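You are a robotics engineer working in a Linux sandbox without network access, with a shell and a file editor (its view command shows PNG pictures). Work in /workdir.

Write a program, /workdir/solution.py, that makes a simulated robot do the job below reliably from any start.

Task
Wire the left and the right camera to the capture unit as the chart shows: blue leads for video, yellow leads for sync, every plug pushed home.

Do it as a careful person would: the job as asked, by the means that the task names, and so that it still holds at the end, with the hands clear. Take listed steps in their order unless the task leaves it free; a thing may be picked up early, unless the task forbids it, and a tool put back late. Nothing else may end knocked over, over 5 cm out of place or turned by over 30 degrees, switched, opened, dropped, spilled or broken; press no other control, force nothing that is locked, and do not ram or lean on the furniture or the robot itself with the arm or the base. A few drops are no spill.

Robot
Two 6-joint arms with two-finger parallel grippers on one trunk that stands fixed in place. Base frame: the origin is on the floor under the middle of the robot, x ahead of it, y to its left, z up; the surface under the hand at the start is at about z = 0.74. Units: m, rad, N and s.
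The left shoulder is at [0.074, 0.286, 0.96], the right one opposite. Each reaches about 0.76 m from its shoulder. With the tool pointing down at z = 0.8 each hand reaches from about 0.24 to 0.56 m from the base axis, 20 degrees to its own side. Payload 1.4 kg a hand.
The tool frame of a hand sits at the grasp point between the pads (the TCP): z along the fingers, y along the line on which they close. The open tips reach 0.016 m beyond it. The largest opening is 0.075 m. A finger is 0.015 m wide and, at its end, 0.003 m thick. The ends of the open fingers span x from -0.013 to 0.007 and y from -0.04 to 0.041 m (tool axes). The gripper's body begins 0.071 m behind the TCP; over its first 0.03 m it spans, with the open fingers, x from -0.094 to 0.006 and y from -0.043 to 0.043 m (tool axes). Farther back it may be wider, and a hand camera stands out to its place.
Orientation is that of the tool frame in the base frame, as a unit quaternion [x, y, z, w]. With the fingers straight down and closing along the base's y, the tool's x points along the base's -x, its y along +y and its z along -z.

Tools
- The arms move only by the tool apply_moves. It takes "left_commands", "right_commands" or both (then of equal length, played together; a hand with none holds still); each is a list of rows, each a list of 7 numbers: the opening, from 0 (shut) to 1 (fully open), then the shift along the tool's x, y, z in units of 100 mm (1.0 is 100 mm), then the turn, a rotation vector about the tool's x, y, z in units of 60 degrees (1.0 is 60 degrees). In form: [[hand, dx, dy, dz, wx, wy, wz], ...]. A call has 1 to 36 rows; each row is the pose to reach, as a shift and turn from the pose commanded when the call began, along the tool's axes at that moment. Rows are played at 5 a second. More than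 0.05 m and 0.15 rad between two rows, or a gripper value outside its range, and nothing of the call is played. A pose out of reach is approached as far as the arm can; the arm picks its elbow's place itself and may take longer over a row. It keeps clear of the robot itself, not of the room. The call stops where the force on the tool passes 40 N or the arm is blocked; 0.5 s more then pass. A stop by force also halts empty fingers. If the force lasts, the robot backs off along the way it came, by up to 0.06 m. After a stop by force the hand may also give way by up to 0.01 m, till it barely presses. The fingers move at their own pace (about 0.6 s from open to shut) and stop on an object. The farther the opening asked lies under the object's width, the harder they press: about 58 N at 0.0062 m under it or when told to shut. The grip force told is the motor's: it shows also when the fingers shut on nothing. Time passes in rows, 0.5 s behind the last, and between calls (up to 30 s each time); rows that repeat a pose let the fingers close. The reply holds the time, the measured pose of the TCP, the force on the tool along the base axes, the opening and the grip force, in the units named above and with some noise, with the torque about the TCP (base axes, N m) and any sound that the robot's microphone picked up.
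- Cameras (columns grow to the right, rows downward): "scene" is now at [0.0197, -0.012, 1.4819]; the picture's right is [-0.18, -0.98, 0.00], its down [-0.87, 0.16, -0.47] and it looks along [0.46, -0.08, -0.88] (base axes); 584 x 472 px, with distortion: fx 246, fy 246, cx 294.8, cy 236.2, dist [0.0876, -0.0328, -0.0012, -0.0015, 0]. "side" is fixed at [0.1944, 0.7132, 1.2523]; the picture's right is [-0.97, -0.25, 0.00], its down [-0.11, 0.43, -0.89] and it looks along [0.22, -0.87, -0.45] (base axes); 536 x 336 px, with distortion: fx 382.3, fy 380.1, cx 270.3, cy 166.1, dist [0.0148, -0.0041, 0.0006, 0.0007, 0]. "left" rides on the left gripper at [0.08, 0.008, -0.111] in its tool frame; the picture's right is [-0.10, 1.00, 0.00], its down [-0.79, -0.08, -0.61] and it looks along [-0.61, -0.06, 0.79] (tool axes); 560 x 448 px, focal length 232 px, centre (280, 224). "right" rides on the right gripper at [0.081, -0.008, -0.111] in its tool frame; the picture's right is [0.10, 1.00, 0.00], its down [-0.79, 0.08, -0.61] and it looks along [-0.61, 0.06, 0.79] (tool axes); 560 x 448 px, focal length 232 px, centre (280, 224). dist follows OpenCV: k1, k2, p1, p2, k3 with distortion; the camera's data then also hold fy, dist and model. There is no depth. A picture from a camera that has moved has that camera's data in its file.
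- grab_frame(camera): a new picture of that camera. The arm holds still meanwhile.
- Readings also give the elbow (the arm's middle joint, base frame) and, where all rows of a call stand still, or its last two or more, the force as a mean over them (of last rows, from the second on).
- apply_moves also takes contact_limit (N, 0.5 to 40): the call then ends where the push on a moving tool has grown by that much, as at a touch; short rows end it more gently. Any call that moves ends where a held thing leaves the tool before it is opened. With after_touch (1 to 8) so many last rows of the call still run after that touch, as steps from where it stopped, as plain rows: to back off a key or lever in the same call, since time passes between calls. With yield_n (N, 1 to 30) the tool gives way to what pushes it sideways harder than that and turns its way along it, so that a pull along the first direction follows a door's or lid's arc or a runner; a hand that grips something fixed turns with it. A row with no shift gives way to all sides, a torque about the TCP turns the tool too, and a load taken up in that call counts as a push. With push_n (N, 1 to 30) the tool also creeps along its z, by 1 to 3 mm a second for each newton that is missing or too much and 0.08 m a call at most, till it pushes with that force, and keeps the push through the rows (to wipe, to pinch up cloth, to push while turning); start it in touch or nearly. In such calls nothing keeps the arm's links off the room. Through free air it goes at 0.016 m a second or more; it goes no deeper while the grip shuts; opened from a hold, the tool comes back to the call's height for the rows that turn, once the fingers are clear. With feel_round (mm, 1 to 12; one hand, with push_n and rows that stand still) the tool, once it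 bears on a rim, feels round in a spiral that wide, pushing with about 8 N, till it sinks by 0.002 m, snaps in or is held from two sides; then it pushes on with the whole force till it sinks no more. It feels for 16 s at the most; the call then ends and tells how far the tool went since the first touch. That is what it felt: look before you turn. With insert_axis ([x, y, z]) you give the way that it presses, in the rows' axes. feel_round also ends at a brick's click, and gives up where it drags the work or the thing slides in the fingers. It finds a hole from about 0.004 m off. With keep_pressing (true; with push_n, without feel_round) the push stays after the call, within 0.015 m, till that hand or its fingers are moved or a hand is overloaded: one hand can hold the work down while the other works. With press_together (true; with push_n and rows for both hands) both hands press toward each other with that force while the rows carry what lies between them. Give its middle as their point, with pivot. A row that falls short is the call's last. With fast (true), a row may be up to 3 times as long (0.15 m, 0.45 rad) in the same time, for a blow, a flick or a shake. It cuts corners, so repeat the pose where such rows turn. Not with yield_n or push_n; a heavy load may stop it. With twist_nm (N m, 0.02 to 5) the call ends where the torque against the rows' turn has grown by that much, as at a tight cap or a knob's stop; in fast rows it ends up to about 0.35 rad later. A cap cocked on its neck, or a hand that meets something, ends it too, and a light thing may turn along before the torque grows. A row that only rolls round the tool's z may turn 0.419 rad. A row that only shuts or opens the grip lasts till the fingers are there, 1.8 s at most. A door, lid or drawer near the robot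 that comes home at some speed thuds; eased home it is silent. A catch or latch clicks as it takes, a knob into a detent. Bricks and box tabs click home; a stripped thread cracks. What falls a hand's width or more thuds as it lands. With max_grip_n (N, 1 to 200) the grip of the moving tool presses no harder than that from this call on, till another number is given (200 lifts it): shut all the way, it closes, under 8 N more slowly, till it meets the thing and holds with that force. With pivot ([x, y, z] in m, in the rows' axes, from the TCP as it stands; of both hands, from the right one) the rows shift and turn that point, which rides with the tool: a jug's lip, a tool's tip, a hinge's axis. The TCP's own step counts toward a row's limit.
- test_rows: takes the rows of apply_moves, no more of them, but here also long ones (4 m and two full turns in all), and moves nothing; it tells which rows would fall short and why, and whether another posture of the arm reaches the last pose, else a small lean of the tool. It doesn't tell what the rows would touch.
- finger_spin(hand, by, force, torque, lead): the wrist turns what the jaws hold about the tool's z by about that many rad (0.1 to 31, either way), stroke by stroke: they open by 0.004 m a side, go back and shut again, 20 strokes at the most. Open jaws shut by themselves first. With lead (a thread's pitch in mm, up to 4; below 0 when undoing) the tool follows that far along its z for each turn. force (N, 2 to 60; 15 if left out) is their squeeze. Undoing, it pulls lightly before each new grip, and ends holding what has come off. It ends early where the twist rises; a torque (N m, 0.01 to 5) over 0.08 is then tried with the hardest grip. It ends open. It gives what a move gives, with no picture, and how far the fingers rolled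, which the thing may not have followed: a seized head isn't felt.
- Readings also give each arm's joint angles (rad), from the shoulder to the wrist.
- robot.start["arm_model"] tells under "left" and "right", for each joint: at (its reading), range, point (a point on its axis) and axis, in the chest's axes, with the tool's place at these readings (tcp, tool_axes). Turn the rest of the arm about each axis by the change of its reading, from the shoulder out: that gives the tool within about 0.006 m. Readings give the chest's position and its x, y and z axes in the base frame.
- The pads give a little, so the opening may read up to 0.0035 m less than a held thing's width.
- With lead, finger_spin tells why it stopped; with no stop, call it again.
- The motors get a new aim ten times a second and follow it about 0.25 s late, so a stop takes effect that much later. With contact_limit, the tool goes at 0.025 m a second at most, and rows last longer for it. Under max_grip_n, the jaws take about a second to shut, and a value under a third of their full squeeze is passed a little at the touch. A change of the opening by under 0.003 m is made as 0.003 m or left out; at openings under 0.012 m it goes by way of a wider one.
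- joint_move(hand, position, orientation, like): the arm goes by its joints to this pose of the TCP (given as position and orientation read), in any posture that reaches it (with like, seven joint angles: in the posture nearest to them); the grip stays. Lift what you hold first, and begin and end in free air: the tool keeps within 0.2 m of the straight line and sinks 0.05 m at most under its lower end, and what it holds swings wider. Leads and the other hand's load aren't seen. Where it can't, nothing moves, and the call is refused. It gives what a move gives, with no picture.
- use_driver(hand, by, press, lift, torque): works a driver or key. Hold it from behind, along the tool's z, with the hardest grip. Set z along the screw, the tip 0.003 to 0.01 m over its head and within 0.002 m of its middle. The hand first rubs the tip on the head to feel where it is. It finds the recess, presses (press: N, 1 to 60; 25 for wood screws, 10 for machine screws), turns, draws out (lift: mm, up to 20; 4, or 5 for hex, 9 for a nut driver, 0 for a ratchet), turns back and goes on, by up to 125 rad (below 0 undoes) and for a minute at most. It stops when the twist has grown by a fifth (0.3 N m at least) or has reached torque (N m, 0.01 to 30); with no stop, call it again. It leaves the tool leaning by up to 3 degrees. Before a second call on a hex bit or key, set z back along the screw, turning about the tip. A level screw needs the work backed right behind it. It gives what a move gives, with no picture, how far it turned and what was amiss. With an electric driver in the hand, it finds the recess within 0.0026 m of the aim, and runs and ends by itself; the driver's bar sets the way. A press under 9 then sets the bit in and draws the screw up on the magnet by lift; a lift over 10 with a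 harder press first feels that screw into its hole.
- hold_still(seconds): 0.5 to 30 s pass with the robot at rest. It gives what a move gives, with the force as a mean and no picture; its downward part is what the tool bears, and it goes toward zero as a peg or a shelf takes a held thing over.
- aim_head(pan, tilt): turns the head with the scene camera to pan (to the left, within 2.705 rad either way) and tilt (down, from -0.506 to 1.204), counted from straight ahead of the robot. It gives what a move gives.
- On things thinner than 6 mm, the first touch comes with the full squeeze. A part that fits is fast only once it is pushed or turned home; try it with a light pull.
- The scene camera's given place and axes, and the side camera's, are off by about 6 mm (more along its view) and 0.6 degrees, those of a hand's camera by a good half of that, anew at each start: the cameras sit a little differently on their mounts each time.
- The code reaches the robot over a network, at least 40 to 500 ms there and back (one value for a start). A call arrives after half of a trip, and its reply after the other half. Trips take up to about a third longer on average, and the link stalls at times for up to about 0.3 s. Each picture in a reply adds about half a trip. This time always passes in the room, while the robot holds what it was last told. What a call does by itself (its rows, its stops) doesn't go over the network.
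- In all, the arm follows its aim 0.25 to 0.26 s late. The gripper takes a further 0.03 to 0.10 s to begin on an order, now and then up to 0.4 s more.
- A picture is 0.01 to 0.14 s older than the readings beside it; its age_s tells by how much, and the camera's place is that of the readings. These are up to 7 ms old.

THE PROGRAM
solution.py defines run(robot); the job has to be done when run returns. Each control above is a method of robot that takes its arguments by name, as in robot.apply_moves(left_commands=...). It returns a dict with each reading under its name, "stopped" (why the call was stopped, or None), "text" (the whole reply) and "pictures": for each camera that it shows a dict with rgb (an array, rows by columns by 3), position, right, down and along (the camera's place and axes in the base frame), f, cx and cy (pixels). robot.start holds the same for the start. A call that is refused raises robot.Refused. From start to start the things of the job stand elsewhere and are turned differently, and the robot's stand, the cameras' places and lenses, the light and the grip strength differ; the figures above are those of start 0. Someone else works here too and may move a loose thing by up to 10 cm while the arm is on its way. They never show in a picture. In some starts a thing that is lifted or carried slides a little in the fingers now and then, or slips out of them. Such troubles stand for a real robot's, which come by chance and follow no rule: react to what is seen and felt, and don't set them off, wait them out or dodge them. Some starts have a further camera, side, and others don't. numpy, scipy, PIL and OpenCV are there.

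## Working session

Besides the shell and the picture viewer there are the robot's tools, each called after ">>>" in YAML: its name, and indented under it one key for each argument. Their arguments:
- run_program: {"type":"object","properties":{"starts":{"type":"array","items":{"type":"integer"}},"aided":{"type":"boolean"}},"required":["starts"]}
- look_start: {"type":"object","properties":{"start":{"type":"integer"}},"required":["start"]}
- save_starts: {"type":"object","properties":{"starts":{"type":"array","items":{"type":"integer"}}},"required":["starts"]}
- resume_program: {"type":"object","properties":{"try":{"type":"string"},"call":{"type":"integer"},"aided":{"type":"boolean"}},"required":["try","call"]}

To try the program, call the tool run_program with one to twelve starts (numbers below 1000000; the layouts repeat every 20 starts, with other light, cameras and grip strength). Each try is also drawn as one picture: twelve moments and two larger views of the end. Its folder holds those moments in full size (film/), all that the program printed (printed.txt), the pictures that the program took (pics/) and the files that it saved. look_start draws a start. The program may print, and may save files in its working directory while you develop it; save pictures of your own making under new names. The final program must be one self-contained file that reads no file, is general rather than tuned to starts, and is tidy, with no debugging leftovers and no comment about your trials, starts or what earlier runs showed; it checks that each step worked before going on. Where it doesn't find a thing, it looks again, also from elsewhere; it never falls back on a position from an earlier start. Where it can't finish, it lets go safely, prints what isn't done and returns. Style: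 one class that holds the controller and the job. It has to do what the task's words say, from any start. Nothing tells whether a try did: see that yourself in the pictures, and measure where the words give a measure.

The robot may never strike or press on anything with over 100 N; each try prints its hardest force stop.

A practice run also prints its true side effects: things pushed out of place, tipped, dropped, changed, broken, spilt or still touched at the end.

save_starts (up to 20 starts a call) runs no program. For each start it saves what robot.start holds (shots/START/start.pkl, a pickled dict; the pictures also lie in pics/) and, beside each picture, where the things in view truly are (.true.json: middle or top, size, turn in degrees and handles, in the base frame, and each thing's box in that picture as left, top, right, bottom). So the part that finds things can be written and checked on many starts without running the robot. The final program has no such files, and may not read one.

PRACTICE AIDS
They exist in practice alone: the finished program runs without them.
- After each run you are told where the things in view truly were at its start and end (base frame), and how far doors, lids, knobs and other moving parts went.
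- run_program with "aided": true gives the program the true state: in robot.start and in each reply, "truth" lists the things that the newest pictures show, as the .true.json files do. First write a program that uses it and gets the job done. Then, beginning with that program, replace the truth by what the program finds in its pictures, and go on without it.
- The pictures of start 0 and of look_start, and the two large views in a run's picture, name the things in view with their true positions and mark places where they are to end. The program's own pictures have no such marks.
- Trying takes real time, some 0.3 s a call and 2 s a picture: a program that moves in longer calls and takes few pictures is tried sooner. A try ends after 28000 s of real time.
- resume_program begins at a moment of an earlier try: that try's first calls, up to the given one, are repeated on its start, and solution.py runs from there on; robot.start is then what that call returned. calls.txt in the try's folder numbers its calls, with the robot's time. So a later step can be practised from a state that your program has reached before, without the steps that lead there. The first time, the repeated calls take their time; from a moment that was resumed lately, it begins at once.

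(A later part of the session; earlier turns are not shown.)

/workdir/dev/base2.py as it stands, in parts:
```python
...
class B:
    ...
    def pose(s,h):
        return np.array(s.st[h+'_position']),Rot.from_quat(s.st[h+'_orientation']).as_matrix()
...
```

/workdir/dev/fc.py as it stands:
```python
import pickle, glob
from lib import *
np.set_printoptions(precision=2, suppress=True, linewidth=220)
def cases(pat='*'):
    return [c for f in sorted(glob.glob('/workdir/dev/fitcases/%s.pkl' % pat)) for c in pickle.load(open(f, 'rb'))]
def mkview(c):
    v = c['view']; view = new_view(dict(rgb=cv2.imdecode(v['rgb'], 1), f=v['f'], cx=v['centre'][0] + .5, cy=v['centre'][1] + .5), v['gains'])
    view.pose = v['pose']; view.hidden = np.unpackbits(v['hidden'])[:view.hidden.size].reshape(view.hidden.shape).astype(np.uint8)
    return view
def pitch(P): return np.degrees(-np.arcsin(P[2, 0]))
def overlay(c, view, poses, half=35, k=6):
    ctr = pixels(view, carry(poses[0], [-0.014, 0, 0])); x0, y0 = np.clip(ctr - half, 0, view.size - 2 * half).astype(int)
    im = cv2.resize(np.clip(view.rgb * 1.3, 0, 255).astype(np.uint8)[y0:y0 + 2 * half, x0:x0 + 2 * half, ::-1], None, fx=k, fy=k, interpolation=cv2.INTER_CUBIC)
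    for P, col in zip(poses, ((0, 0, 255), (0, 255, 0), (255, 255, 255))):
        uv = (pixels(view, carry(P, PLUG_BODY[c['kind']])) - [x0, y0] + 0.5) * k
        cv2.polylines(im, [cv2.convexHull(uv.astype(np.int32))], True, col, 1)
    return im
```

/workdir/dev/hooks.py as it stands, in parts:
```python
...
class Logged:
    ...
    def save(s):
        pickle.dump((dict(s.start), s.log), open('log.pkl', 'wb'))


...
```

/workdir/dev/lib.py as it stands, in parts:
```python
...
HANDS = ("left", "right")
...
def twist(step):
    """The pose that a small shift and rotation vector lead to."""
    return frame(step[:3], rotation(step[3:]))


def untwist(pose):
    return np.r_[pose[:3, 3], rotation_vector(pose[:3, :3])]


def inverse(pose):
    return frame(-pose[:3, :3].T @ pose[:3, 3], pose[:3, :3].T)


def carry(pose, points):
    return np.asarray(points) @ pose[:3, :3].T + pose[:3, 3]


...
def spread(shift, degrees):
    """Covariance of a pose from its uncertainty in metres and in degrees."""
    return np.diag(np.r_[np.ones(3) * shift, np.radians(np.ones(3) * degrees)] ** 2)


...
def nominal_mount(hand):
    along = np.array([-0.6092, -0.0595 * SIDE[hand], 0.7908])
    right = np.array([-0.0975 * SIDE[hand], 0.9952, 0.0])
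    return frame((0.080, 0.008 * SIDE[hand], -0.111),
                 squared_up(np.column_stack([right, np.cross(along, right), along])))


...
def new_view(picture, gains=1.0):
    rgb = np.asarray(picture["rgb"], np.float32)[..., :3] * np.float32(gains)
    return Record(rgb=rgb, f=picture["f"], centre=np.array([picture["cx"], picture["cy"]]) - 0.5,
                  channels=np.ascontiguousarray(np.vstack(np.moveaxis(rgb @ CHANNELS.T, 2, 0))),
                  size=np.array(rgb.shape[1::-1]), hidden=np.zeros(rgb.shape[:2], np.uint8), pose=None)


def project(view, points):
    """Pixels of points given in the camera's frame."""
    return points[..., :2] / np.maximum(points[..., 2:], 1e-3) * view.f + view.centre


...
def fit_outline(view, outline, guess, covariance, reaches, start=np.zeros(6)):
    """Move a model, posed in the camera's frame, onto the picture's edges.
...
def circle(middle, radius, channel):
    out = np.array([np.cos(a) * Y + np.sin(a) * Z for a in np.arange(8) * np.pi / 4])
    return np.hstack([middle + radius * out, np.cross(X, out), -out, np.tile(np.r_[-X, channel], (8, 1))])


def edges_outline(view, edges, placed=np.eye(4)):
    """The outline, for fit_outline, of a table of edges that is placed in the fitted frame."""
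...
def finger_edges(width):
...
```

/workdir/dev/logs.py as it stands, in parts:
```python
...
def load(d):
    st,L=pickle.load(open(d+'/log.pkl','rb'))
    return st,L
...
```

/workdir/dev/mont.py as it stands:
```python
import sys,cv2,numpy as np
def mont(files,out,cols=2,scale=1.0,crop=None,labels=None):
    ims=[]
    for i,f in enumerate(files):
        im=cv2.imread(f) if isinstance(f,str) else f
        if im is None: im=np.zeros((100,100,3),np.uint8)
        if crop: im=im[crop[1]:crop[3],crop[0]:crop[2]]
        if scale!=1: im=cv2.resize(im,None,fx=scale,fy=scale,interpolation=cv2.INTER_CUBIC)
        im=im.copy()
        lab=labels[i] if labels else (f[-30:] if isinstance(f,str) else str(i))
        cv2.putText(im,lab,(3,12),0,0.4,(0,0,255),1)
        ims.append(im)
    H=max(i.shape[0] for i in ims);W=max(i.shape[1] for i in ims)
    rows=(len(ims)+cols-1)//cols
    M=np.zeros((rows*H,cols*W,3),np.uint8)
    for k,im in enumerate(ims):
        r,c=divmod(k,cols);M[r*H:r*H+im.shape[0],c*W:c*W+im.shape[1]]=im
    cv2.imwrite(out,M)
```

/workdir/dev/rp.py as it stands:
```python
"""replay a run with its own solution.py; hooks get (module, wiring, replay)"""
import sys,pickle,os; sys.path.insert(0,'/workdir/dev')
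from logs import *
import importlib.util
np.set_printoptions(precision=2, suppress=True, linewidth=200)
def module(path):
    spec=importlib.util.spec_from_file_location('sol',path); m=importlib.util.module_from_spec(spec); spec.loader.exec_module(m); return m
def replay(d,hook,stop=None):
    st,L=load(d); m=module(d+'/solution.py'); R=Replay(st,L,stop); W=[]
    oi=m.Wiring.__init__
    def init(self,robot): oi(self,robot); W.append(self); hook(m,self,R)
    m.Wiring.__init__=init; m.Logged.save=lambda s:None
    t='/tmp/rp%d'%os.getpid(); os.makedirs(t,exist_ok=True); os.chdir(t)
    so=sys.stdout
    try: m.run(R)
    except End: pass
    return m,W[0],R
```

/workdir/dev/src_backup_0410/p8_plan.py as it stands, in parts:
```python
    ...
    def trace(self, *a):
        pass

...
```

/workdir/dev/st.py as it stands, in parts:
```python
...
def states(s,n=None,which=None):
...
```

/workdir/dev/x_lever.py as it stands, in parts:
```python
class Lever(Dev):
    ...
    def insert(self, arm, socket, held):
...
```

```bash
cd /workdir/dev && python dumpfits.py 37 2016 && cat > t50.py <<'E'
from fc import *
from mont import mont
ims=[];labs=[]
for c in cases('037_*'):
    if c['what']!='held': continue
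    v=mkview(c); ims.append(overlay(c,v,[c['plug'],c['fit']],30,6)); labs.append('%d %d %.2f'%(c['c'],c['hits'],c['share']))
    t=c['truth']; print(c['c'],c['view']['gains'],t and (np.array(t['centre'])*1000,t['yaw'],t['tilt']),carry(c['plug'],-X*.0075)*1000,pitch(c['plug']),carry(c['fit'],-X*.0075)*1000,pitch(c['fit']))
mont(ims,'/workdir/view/a.png',4,1.0,labels=labs)
E
python t50.py; python - <<'E'
import pickle,sys
sys.path.insert(0,'/workdir/dev')
from lib import *
import __main__
__main__.Record=Record
np.set_printoptions(precision=2,suppress=True)
for d in ['037_start2016','034_start79']:
    S=pickle.load(open('/workdir/runs/%s/states.pkl'%d,'rb'))
    for h,a in S[0]['arms'].items(): print(d,h,untwist(inverse(nominal_mount(h))@a.mount)*1000,a.gains)
E
```

```text
Setback: the plug has slid in the fingers
Setback: the plug has slid in the fingers
Setback: the plug has slid in the fingers
Setback: the plug has slid in the fingers
Setback: the plug has slid in the fingers
Not done: the left video socket of the camera is not wired as the chart shows
Not done: the left video socket of the unit is not wired as the chart shows
Not done: the right video socket of the camera is not wired as the chart shows
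Not done: the right video socket of the unit is not wired as the chart shows
Not done: the left sync socket of the camera is not wired as the chart shows
Not done: the left sync socket of the unit is not wired as the chart shows
seated 2 surveys 9
2016 30 255 255
36 [1.06 1.07 1.08] (array([470., 159., 808.]), -90.0, 92) [451.86 159.77 809.52] 1.0663227175484353 [450.8  158.76 807.96] -25.937864438562762
64 [1.06 1.07 1.08] (array([471., 158., 803.]), -95.0, 91) [450.1  159.93 804.81] 1.503898403300989 [451.2  160.12 809.73] 21.469386163819436
91 [1.08 1.03 0.99] (array([ 468., -317.,  805.]), -92.0, 92) [ 436.77 -320.96  805.67] 1.3569255666508484 [ 437.83 -320.85  806.64] -2.4711943354993986
96 [1.08 1.03 0.99] (array([ 496., -317.,  799.]), -90.0, 90) [ 469.08 -321.25  798.2 ] 0.6352781916399137 [ 469.12 -321.29  798.8 ] -1.2412869041887324
140 [1.08 1.03 0.99] (array([ 471., -143.,  797.]), -90.0, 91) [ 443.9  -146.55  799.17] 0.7347194795075601 [ 444.77 -146.5   799.18] 1.0683834570104307
145 [1.08 1.03 0.99] (array([ 495., -139.,  794.]), -91.0, 93) [ 472.83 -143.8   793.82] 0.2220207306892537 [ 472.86 -143.73  794.26] -2.7209773147802827
172 [1.06 1.07 1.08] (array([469., 193., 804.]), -92.0, 87) [451.24 194.31 805.32] 1.2256288411713412 [451.75 194.26 806.92] 20.294496651407098
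197 [1.06 1.07 1.08] (array([468., 195., 809.]), -88.0, 89) [452.3  195.27 808.53] 0.9718984011788903 [451.43 193.59 810.84] 10.464201547108814
247 [1.06 1.07 1.08] (array([471., 194., 805.]), -92.0, 88) [454.11 195.21 806.38] 0.8518862153940255 [453.24 193.87 808.81] 19.658320496702526
037_start2016 left [0. 0. 0. 0. 0. 0.] [1.06 1.07 1.08]
037_start2016 right [ 0.52 -4.18 -3.16 -2.97 -0.1   0.32] [1.08 1.03 0.99]
034_start79 left [ 1.45  0.58  4.34  3.65 -7.27 -0.53] [0.89 0.93 0.97]
034_start79 right [ 0.8  -0.61 -0.04 -0.26  1.79 -1.58] [0.69 0.7  0.71]
```

View /workdir/view/a.png

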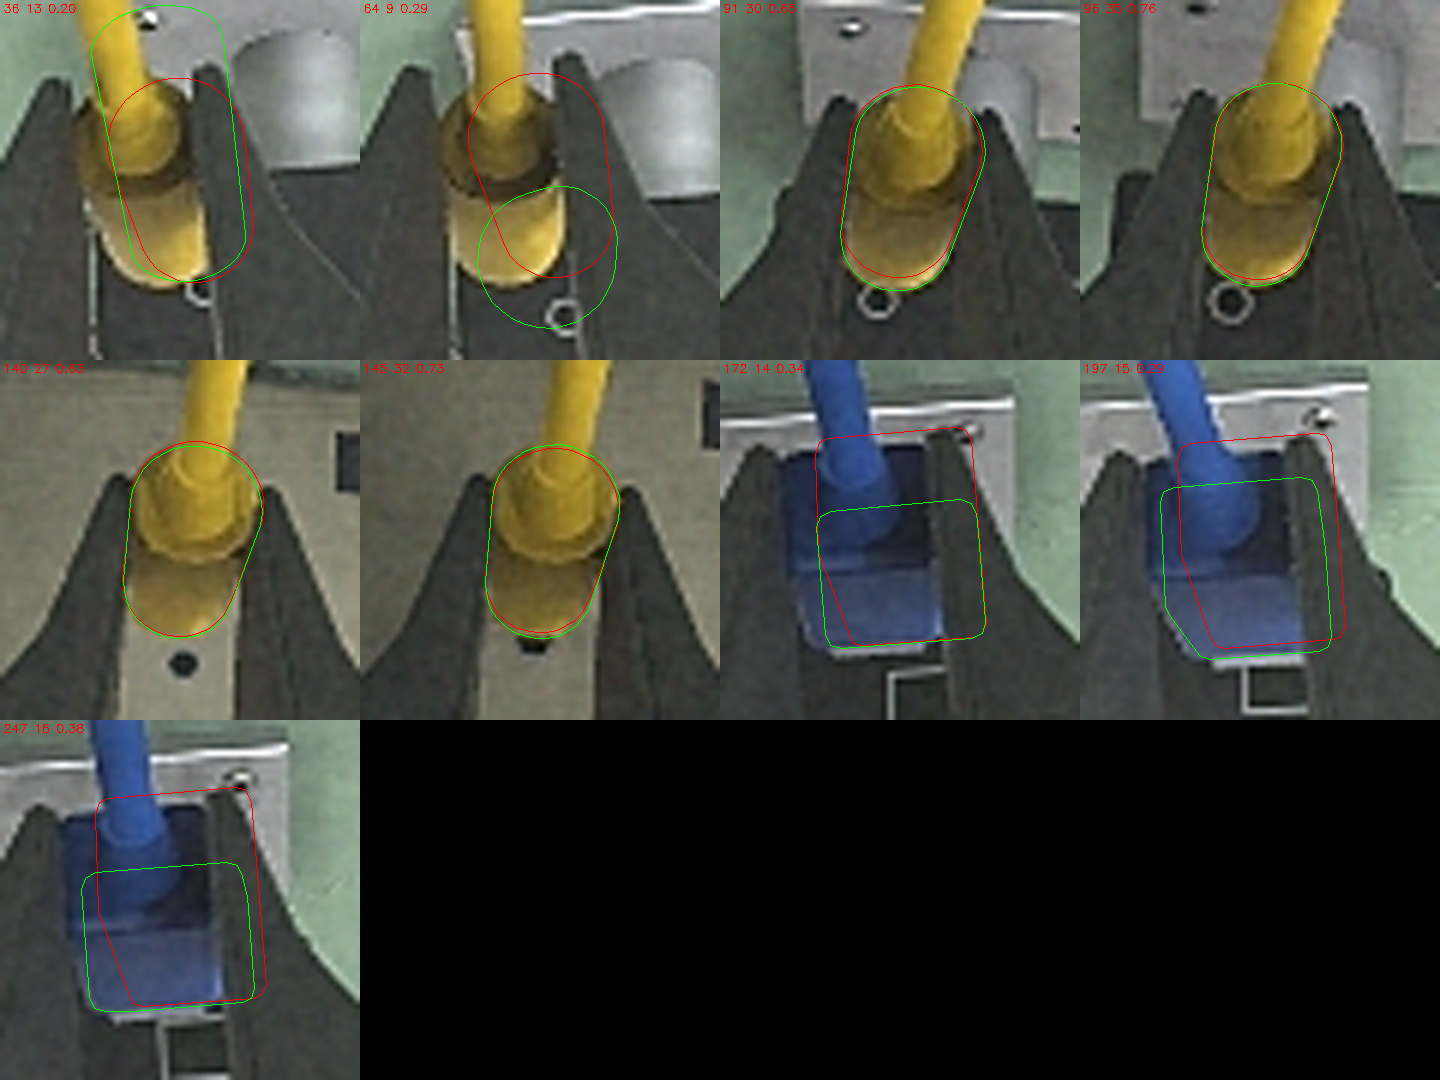

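```bash
cd /workdir/dev && cat > t51.py <<'E'
from lib import *
import glob,json,os,pickle
from mont import mont
np.set_printoptions(precision=1, suppress=True, linewidth=220)
def starts():
    out={}
    for p in sorted(glob.glob('/workdir/runs/*/pics/000_left.png'))+sorted(glob.glob('/workdir/shots/*/pics/000_left.png')):
        d=os.path.dirname(p); s=int(os.path.basename(os.path.dirname(d)).split('start')[-1])
        out.setdefault(s,d)
    return out
def picture(d,name):
    j=json.load(open('%s/%s.json'%(d,name))); j=dict(j); j['rgb']=cv2.imread('%s/%s.png'%(d,name))[...,::-1]; return j
if __name__=='__main__':
    S=starts(); print(len(S)); print(open(S[2016]+'/000_left.json').read())
    R=[]
    for s,d in S.items():
        for h in HANDS:
            p=picture(d,'000_'+h); view=new_view(p)
            fit=fit_outline(view, edges_outline(view, finger_edges(0.0749)), inverse(nominal_mount(h)), spread(0.003, 0.35), [10, 8, 5, 3, 2, 2])
            R.append((fit.share,s,h,fit.hits,untwist(inverse(nominal_mount(h))@inverse(fit.pose))*1000,fit.pose,p))
    R.sort(key=lambda r:r[0])
    for r in R[:24]: print('%.2f'%r[0],*r[1:5])
    print(np.percentile([r[0] for r in R],[5,10,25,50,75])*100, np.std([r[4] for r in R if r[0]>0.7],axis=0), np.mean([r[4] for r in R if r[0]>0.7],axis=0))
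    ims=[];labs=[]
    for r in R[:6]:
        view=new_view(r[6]); k=2
        im=cv2.resize(np.clip(view.rgb*1.5,0,255).astype(np.uint8)[150:350,90:470,::-1],None,fx=k,fy=k,interpolation=cv2.INTER_CUBIC)
        for P,col in ((inverse(nominal_mount(r[2])),(0,0,255)),(r[5],(0,255,0))):
            for u in (project(view,carry(P,finger_edges(0.0749)[:,:3]))-[90,150]+.5)*k: cv2.circle(im,tuple(u.round().astype(int).tolist()),1,col,-1)
        ims.append(im); labs.append('%d %s %.2f'%(r[1],r[2],r[0]))
    mont(ims,'/workdir/view/a.png',2,1.0,labels=labs)
E
python t51.py; grep -n "def nominal_mount" -A12 ../src/p1_geometry.py; grep -n "def spread" -A5 ../src/p1_geometry.py; grep -n "mount" ../src/*.py
```

```text
116
{"position": [0.1807, 0.0944, 1.1021], "right": [0.1113, 0.9938, 0.0004], "down": [0.7708, -0.0866, 0.6312], "along": [0.6273, -0.07, -0.7757], "f": 231.8, "cx": 280.0, "cy": 224.0, "age_s": 0.026}
0.43 2016 left 56 [ 2.6  3.2  1.2 -0.7  6.2  7.1]
0.74 41 right 96 [-2.6  0.1  1.   2.2  1.5  1. ]
0.74 49 right 96 [-1.4  0.2  4.4  6.8  5.9  7.2]
0.75 22 left 97 [ 5.  -0.6 -1.4 -5.4  4.1 -4.7]
0.77 57 left 100 [ 0.8 -2.5 -1.5  5.4 -7.  -4. ]
0.78 31 right 102 [ 3.3  1.8  0.1 -4.3  3.7 -0.8]
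0.78 46 right 102 [-0.5 -1.1 -3.7 -1.3 -0.8 -2.7]
0.78 60 right 102 [ 0.7 -0.7 -5.4 -4.7  2.4  0.7]
0.78 2013 left 102 [-5.2 -5.2  7.2  0.3  1.9 -4.4]
0.79 39 right 103 [ 0.8 -1.  -7.6 -3.7  0.3  1.6]
0.79 40 right 103 [-0.3 -1.7  3.5 -4.   0.3 -2.5]
0.79 2001 right 103 [-1.9 -2.5 -2.5  1.8  6.   7.5]
0.79 2009 right 103 [ 0.8 -1.   4.9  1.   9.5  3.9]
0.80 1 right 104 [-4.6 -4.8  3.  -2.2 -0.2  7.3]
0.80 2 left 104 [ 2.3 -0.8 -4.   4.6 -2.2 -1.5]
0.80 13 right 104 [ 0.6 -2.8 -1.9  0.5  9.5  0.6]
0.80 39 left 104 [ 3.2  0.3  4.6  4.   2.1 -5.3]
0.80 1002 left 104 [-1.2 -3.6 -0.4  4.7 -2.6  1.7]
0.80 1005 right 104 [-4.3 -4.5  5.5  0.6 -2.5  5.3]
0.80 1006 right 104 [ 1.3 -3.1  4.1 -2.   0.2 -2.4]
0.80 79 right 104 [ 0.7 -0.7  0.1 -0.4  2.1 -1.6]
0.81 0 right 105 [ 1.6  2.9 -2.7  2.9  3.1  1.6]
0.81 6 right 105 [-2.7 -0.6  8.6  1.4 -3.4 -1.2]
0.81 18 left 105 [ 2.1  2.6  6.8  7.2 -4.9 -1.7]
[79.2 80.8 83.1 85.4 87.7] [2.  1.9 3.8 3.1 3.5 3.5] [ 0.1 -1.   0.6  0.2  0.4 -0.2]
116:def nominal_mount(hand):
117-    along = np.array([-0.6092, -0.0595 * SIDE[hand], 0.7908])
118-    right = np.array([-0.0975 * SIDE[hand], 0.9952, 0.0])
119-    return frame((0.080, 0.008 * SIDE[hand], -0.111),
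120-                 squared_up(np.column_stack([right, np.cross(along, right), along])))
121-
122-
123-def new_arm(start, hand):
124-    model = start["arm_model"][hand]
125-    chest = np.array(start["chest position"])
126-    axes = np.array(model["axis"])[MOVING_JOINTS]
127-    zero = np.array(model["at"])[MOVING_JOINTS]
128-    tool = frame(model["tcp"] + chest, squared_up(np.array(model["tool_axes"]).T))
99:def spread(shift, degrees):
100-    """Covariance of a pose from its uncertainty in metres and in degrees."""
101-    return np.diag(np.r_[np.ones(3) * shift, np.radians(np.ones(3) * degrees)] ** 2)
102-
103-
104-# ---------------------------------------------------------------- one arm
../src/p1_geometry.py:110:# What is calibrated: joint zeros, sag, the arm's base and the camera's mount.
../src/p1_geometry.py:116:def nominal_mount(hand):
../src/p1_geometry.py:132:        mount=nominal_mount(hand),
../src/p1_geometry.py:155:    return base @ forward(arm, q)[0] @ arm.mount @ twist(calibration[15:])
../src/p1_geometry.py:164:    return true_camera(arm, q) @ inverse(arm.mount)
../src/p2_vision.py:57:def gripper_mask(view, mount, width):
../src/p2_vision.py:68:        fill_hull(mask, project(view, carry(inverse(mount), part)))
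../src/p5_grips.py:66:                         [[0.006, 0.018, 0.016], [0.006, -0.018, 0.016], arm.mount[:3, 3]]])
../src/p6_motion.py:170:        view.pose, view.hidden = true_camera(arm), grown(gripper_mask(view, arm.mount, arm.width), 4)
../src/p6_motion.py:174:    def measure_mount(self, arm, picture):
../src/p6_motion.py:177:        fit = fit_outline(view, edges_outline(view, finger_edges(arm.width)), inverse(nominal_mount(arm.hand)),
../src/p6_motion.py:180:            arm.mount = inverse(fit.pose)
../src/p6_motion.py:181:        view.pose, view.hidden = true_camera(arm), grown(gripper_mask(view, arm.mount, arm.width), 8)
../src/p8_plan.py:160:            self.measure_mount(arm, self.robot.start["pictures"][arm.hand])
```

View /workdir/view/a.png

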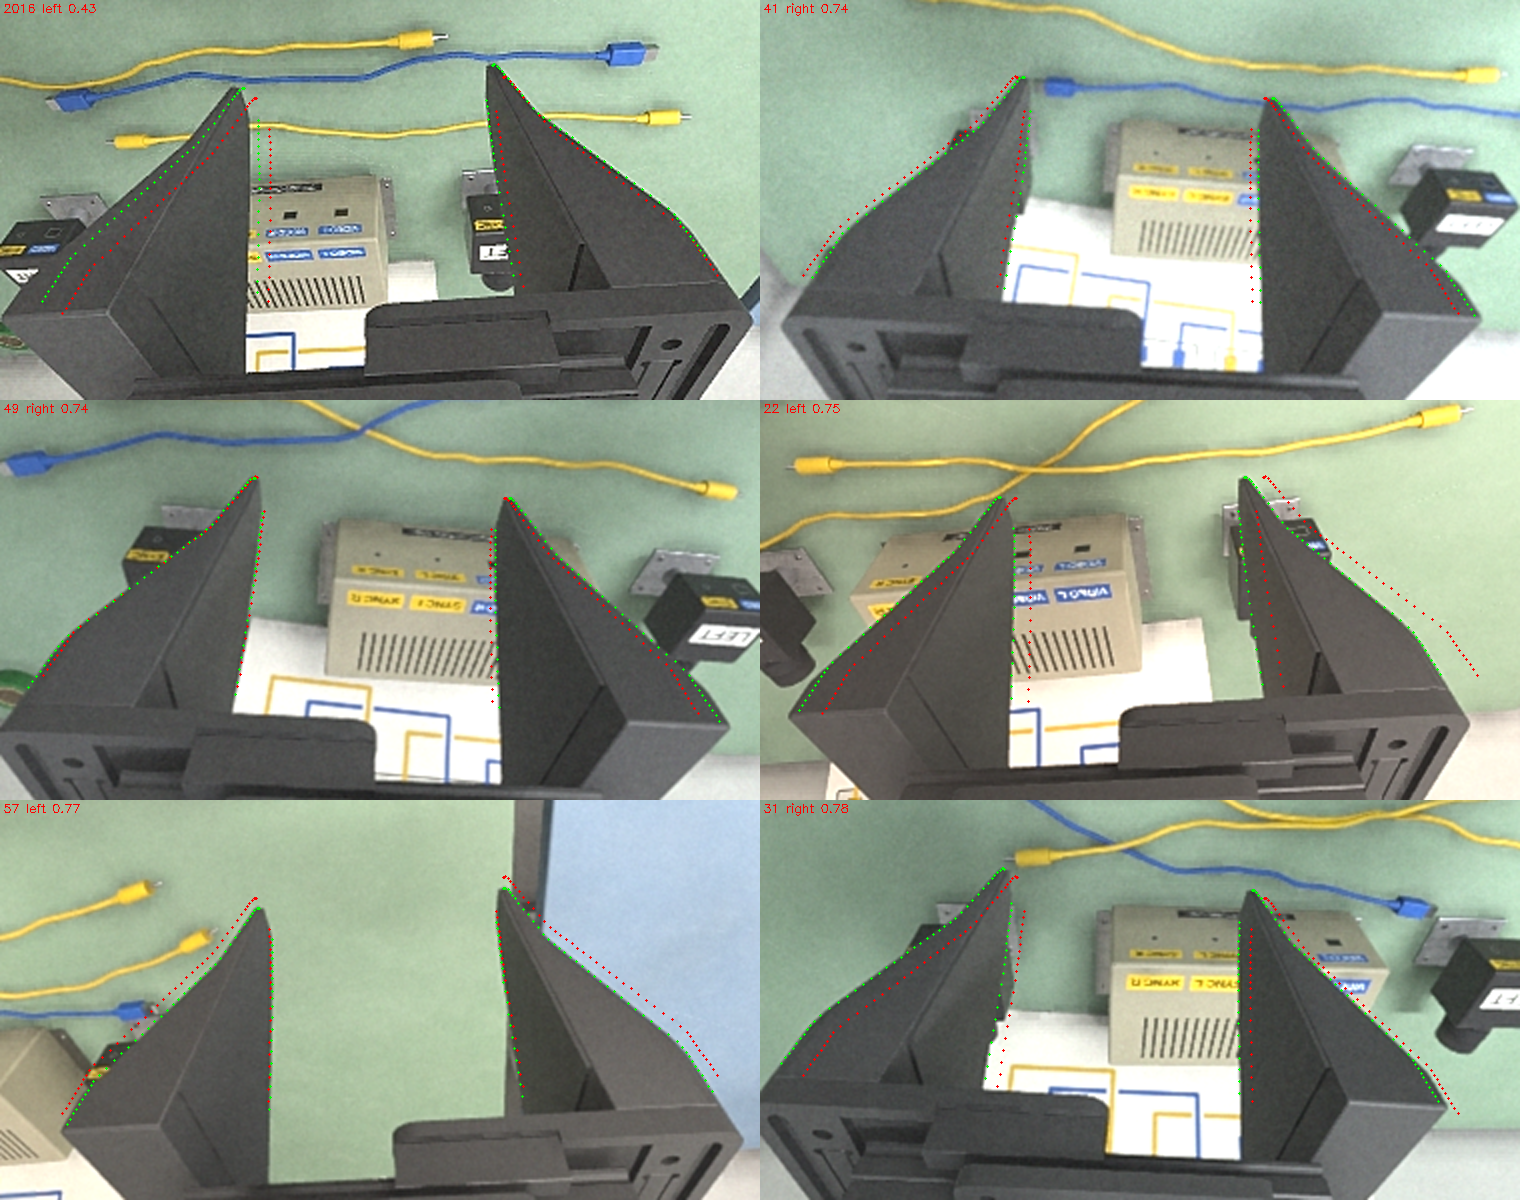

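```bash
cd /workdir && python - <<'E'
from PIL import Image, ImageDraw
import glob, os, json
f=sorted(glob.glob('runs/036_start2016/pics/*_left.png'), key=lambda p:int(os.path.basename(p).split('_')[0]))
sel=[]
for p in f:
    j=json.load(open(p[:-3]+'json')); n=int(os.path.basename(p).split('_')[0])
    if n>700 and j['position'][2]>1.05 and j['position'][0]<0.26: sel.append(p)
print(len(sel))
sel=sel[:30]
W=Image.new('RGB',(6*280,5*224))
for i,p in enumerate(sel):
    im=Image.open(p).convert('RGB').resize((280,224)); ImageDraw.Draw(im).text((5,5),os.path.basename(p),fill=(255,0,0)); W.paste(im,((i%6)*280,(i//6)*224))
W.save('view/f2016.png')
E
cat src/p5_grips.py
```

```text
35


# ---------------------------------------------------------------- grips
# A grip is taken on a spot: a level frame on the table under a plug or a cable, with x along the lead.
# Its style is the hand's turn from the spot, its lean forward and its tilt sideways, in degrees.

LEAN = 35                 # at this lean the fingers' front edge stands about upright
PLUG_IN_STYLES = [(turn, LEAN, 0) for turn in (0, 10, -10, 20, -20)]
CARRY_STYLES = list(product((0, 180, 15, -15, 165, -165), (LEAN, 10), (0, 10, -10, 18, -18)))
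HOVER = Z * 0.035
FRONT_SLANT = np.polyfit(FINGER_FRONT[:, 2], FINGER_FRONT[:, 0], 1)     # a finger widens all the way to its root
GRIPPED_WIDTH = {VIDEO: 0.0152, SYNC: 0.0124}
# How a held plug's pose differs from that of its outline, whose far edge is blurred and in shadow.
OUTLINE_OFFSET = {VIDEO: twist([0, 0, -0.0002, 0, -0.014, 0]), SYNC: twist([0, 0, -0.0005, 0, 0.011, 0])}
EDGEWISE_WIDTH = 0.0131   # of a video plug that lies on its side
SOCKETS = [(device, hand, kind) for kind in (VIDEO, SYNC) for hand in HANDS for device in ("camera", "unit")]


def socket_name(socket):
    device, hand, kind = socket
    return f"the {hand} {KIND_NAME[kind]} socket of the {device}"


def partner(socket):
    """The socket that the chart joins to this one."""
    return ("unit" if socket[0] == "camera" else "camera", *socket[1:])


def plug_spot(plug):
    return level_pose([*carry(plug, -X * 0.015)[:2], TABLE], heading(plug))


def cable_spot(path, index):
    along = path[index - 1] - path[index + 1]
    return level_pose([*path[index, :2], TABLE], np.arctan2(along[1], along[0]))


def grip_pose(spot, style=(0, LEAN, 0), opening=0.0):
    """The hand astride a spot, with its lower fingertip on the table."""
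    turn, lean, tilt = np.radians(style)
    return (spot @ level_pose(Z * abs(np.sin(tilt)) * (opening / 2 + 0.003), turn) @ frame(0, rotation(X * tilt))
            @ hand_pose(-X * 0.006, 0, lean) @ frame(-FINGER_TIP))


USUAL_HOLD = inverse(grip_pose(plug_spot(np.eye(4)))) @ frame(Z * (TABLE + PLUG_HEIGHT))


def squared_hold(held):
    """A plug's pose in the tool's frame once the flat pads have centred it and turned it parallel to them."""
    along = held[:3, 0] * [1, 0, 1] / np.linalg.norm(held[[0, 2], 0])
    return frame(carry(held, -X * 0.019) * [1, 0, 1] + 0.019 * along, np.column_stack([along, Y, np.cross(along, Y)]))


def hand_points(opening):
    """Points on the outside of the fingers, the gripper's body and the camera, in the tool's frame."""
    fingers = [(x, side * (opening / 2 + np.interp(-z, -FINGER_BACK[:, 2], FINGER_BACK[:, 1])), z)
               for z in np.linspace(0.016, -0.062, 14) for side in (1, -1)
               for x in np.linspace(np.polyval(FRONT_SLANT, z), 0.006, 8)]
    body = [(x, y, -0.071) for x in np.linspace(-0.094, 0.006, 7) for y in np.linspace(-0.043, 0.043, 7)]
    return np.vstack([fingers, body, box_corners([[0.06, -0.028, -0.13], [0.10, 0.028, -0.095]])])


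def trunk_room(arm, q):
    """How far the hand is from the place where the robot stops it short of its own body."""
    outmost = np.vstack([box_corners([[-0.094, -0.043, -0.071], [0.006, 0.043, -0.071]]),
                         [[0.006, 0.018, 0.016], [0.006, -0.018, 0.016], arm.mount[:3, 3]]])
    return carry(forward(arm, q)[0], outmost)[:, 0].min() - 0.191


def lead_points(lead):
    """Rows of x, y and radius of discs that cover a lead as seen from above."""
    cable = np.vstack([lead.path, (lead.path[1:] + lead.path[:-1]) / 2])
    plugs = np.vstack([carry(end.pose, np.outer([-0.022, -0.014, -0.006, 0.005], X)) for end in lead.ends])
    return np.vstack([np.c_[cable[:, :2], np.full(len(cable), CABLE_RADIUS)],
                      np.c_[plugs[:, :2], np.full(len(plugs), 0.009)]])


def side_room(spot, clutter, back=0.014, front=0.010):
    """How far to either side of a spot the table is free of discs, from so far behind it to so far before it."""
    along, aside = ((clutter[:, :2] - spot[:2, 3]) @ spot[:2, :2]).T
    beyond = np.maximum(np.maximum(along - front, -back - along) - clutter[:, 2], 0)
    return np.min(np.abs(aside) - clutter[:, 2] + 5 * beyond, initial=1.0)


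def path_from(lead, end):
    return lead.path if end is lead.ends[0] else lead.path[::-1]
```

View /workdir/view/f2016.png

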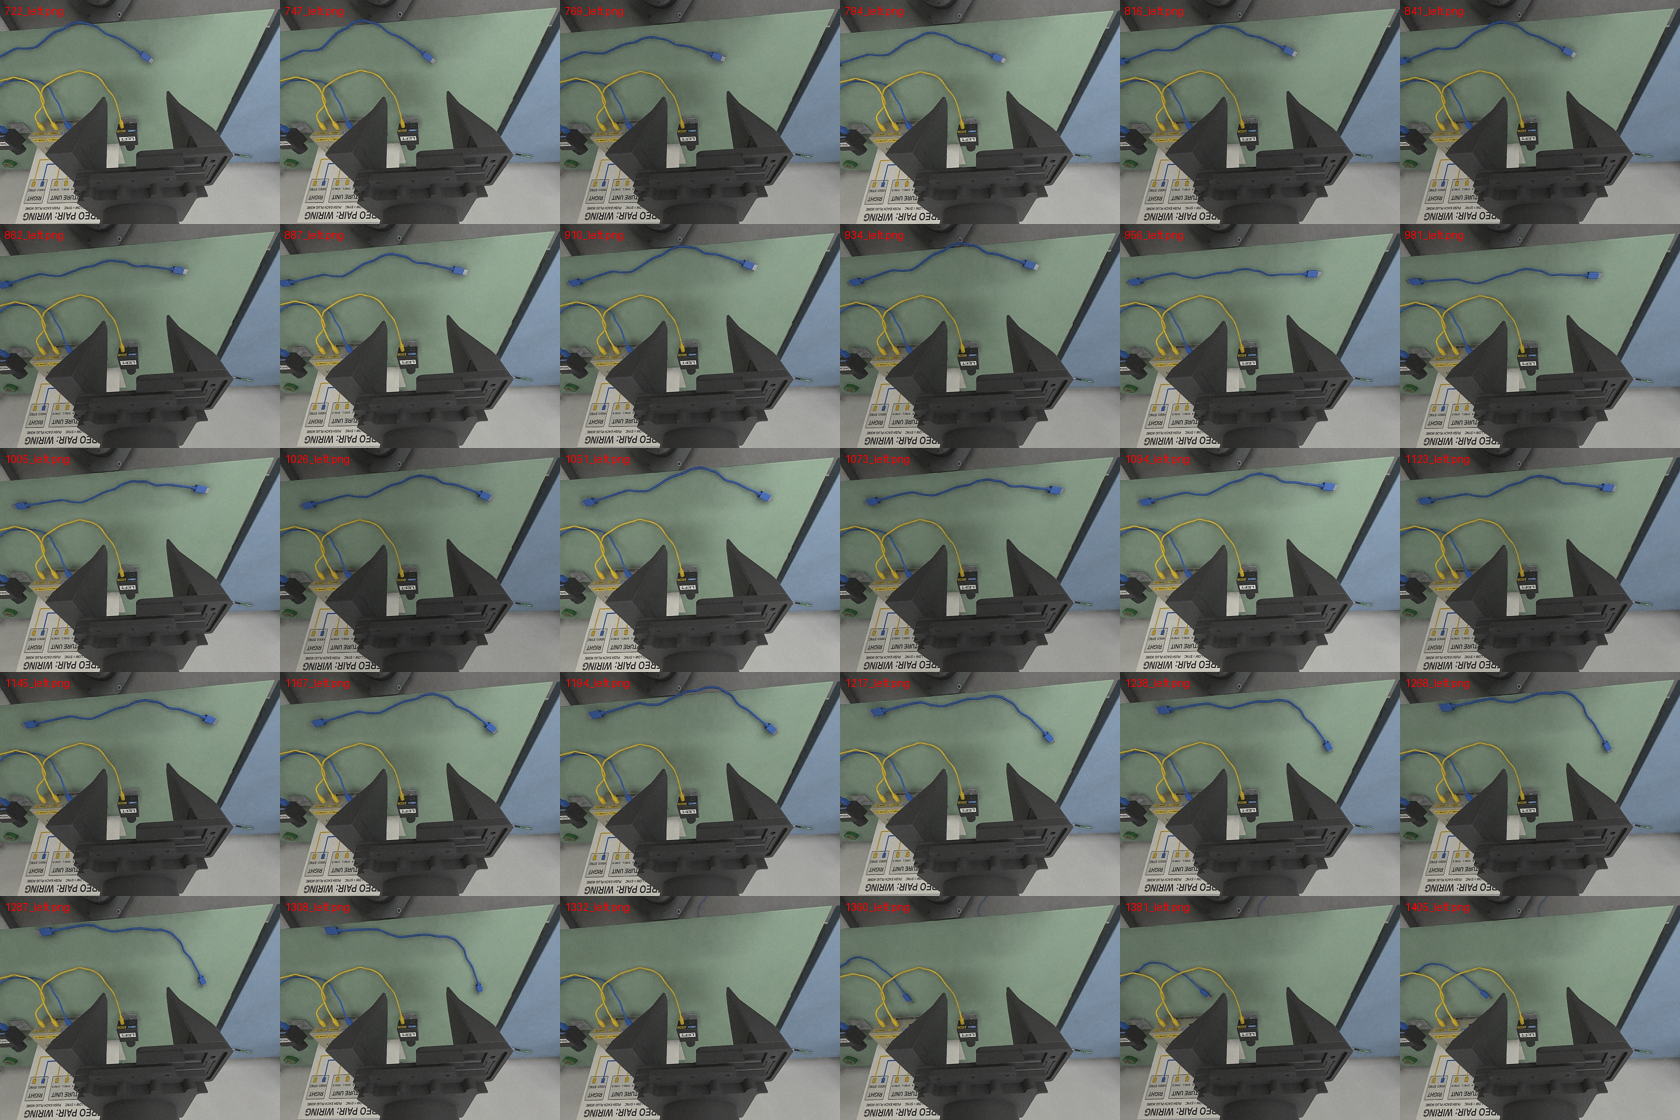

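```bash
cd /workdir/dev && cat > t52.py <<'E'
from t51 import *
import time
from multiprocessing import Pool
def fit_mount(view, guess, width, step=0.005):
    outline = edges_outline(view, finger_edges(width))
    return max((fit_outline(view, outline, guess, spread(0.003, 0.35), [10, 8, 5, 3, 2, 2], np.r_[shift, 0, 0, 0])
                for shift in product((0, -step, step), repeat=3)), key=lambda fit: fit.hits)
def job(a):
    s,d,h=a; cv2.setNumThreads(0)
    view=new_view(picture(d,'000_'+h)); g=inverse(nominal_mount(h)); t=time.process_time()
    f=fit_mount(view,g,0.0749); t=time.process_time()-t
    o=fit_outline(view, edges_outline(view, finger_edges(0.0749)), g, spread(0.003, 0.35), [10, 8, 5, 3, 2, 2])
    tip=lambda f: project(view,carry(f.pose,[0,0,0.008]))
    # a later picture with open fingers
    later=None
    for p in sorted(glob.glob(d+'/0[1-4]*_%s.json'%h)):
        j=json.load(open(p))
        if j['position'][2]>1.05 and j['position'][0]<0.26:
            v2=new_view(picture(d,os.path.basename(p)[:-5])); f2=fit_mount(v2,g,0.0749); later=(f2.share,np.linalg.norm(tip(f2)-tip(f)),np.linalg.norm(untwist(inverse(f.pose)@f2.pose)[:3])*1000); break
    # stress: the nominal mount farther off
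    rng=np.random.default_rng(s); st=[]
    for _ in range(2):
        g2=f.pose@twist(np.r_[rng.normal(0,0.005,3),rng.normal(0,0.008,3)])
        a=fit_outline(view, edges_outline(view, finger_edges(0.0749)), g2, spread(0.003, 0.35), [10, 8, 5, 3, 2, 2]); b=fit_mount(view,g2,0.0749)
        st.append((a.share,np.linalg.norm(tip(a)-tip(f)),b.share,np.linalg.norm(tip(b)-tip(f))))
    return s,h,f.share,o.share,np.linalg.norm(tip(f)-tip(o)),t,later,st,untwist(g@inverse(f.pose))*1000
if __name__=='__main__':
    R=Pool(4).map(job,[(s,d,h) for s,d in starts().items() for h in HANDS])
    np.set_printoptions(precision=2)
    print('min share',min(r[2] for r in R),'time',np.mean([r[5] for r in R]))
    for r in sorted(R,key=lambda r:-r[4])[:4]: print(r[0],r[1],np.array(r[2:5]),r[8])
    L=np.array([r[6] for r in R if r[6]]); print(len(L),'later share',np.percentile(L[:,0],[0,5,50]),'px',np.percentile(L[:,1],[50,95,100]),'mm',np.percentile(L[:,2],[50,95,100]))
    S=np.array([x for r in R for x in r[7]]); print('stress old bad',(S[:,1]>1).mean(),'new bad',(S[:,3]>1).mean()); print(S[S[:,3]>1]); print('share of bad old',np.sort(S[S[:,1]>1,0])[-10:])
E
nproc; time python t52.py; python - <<'E'
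import glob,re
out=[]
for f in sorted(glob.glob('/workdir/runs/0[23][0-9]_start*/trace.txt')):
    n=int(f.split('/')[3][:3])
    if n<26: continue
    k=m=0
    for l in open(f):
        t=l.split()
        if t[1] in('PLUG','SHIFT'): k+=1; m=max(m,k)
        if t[1]=='push' and t[-1]=='True': k=0
    out.append((m,f.split('/')[3]))
print(len(out),sorted(out)[::-1][:12])
E
```

```text
2
min share 0.7384615384615385 time 0.2625321027284483
2016 left [0.84 0.43 2.42] [4.32 3.07 6.1  2.17 3.51 2.38]
2009 right [0.85 0.79 0.16] [ 1.78 -1.63  4.73 -3.84  3.23  2.84]
1003 left [0.85 0.84 0.1 ] [-1.15 -2.93 -0.9  -1.4   0.4  -0.52]
13 right [0.81 0.8  0.07] [ 0.69 -2.81 -1.83  0.86  8.79  1.29]
192 later share [0.78 0.83 0.89] px [0.06 0.26 0.43] mm [0.08 0.25 0.49]
stress old bad 0.27801724137931033 new bad 0.017241379310344827
[[ 0.22 24.3   0.32 17.12]
 [ 0.16 16.22  0.48  3.68]
 [ 0.18 30.81  0.26 20.76]
 [ 0.15 30.17  0.35 13.79]
 [ 0.35 19.4   0.38 15.11]
 [ 0.33 19.72  0.38 16.52]
 [ 0.1  21.6   0.28 11.57]
 [ 0.08 21.64  0.48  3.47]]
share of bad old [0.47 0.47 0.47 0.48 0.48 0.51 0.51 0.52 0.54 0.54]
60 [(34, '026_start22'), (6, '028_start37'), (5, '034_start79'), (5, '029_start51'), (5, '029_start41'), (4, '037_start2016'), (4, '033_start60'), (4, '026_start31'), (3, '034_start71'), (3, '034_start70'), (3, '033_start59'), (3, '033_start57')]
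real	2m5.984s
user	4m5.814s
sys	0m1.047s
```

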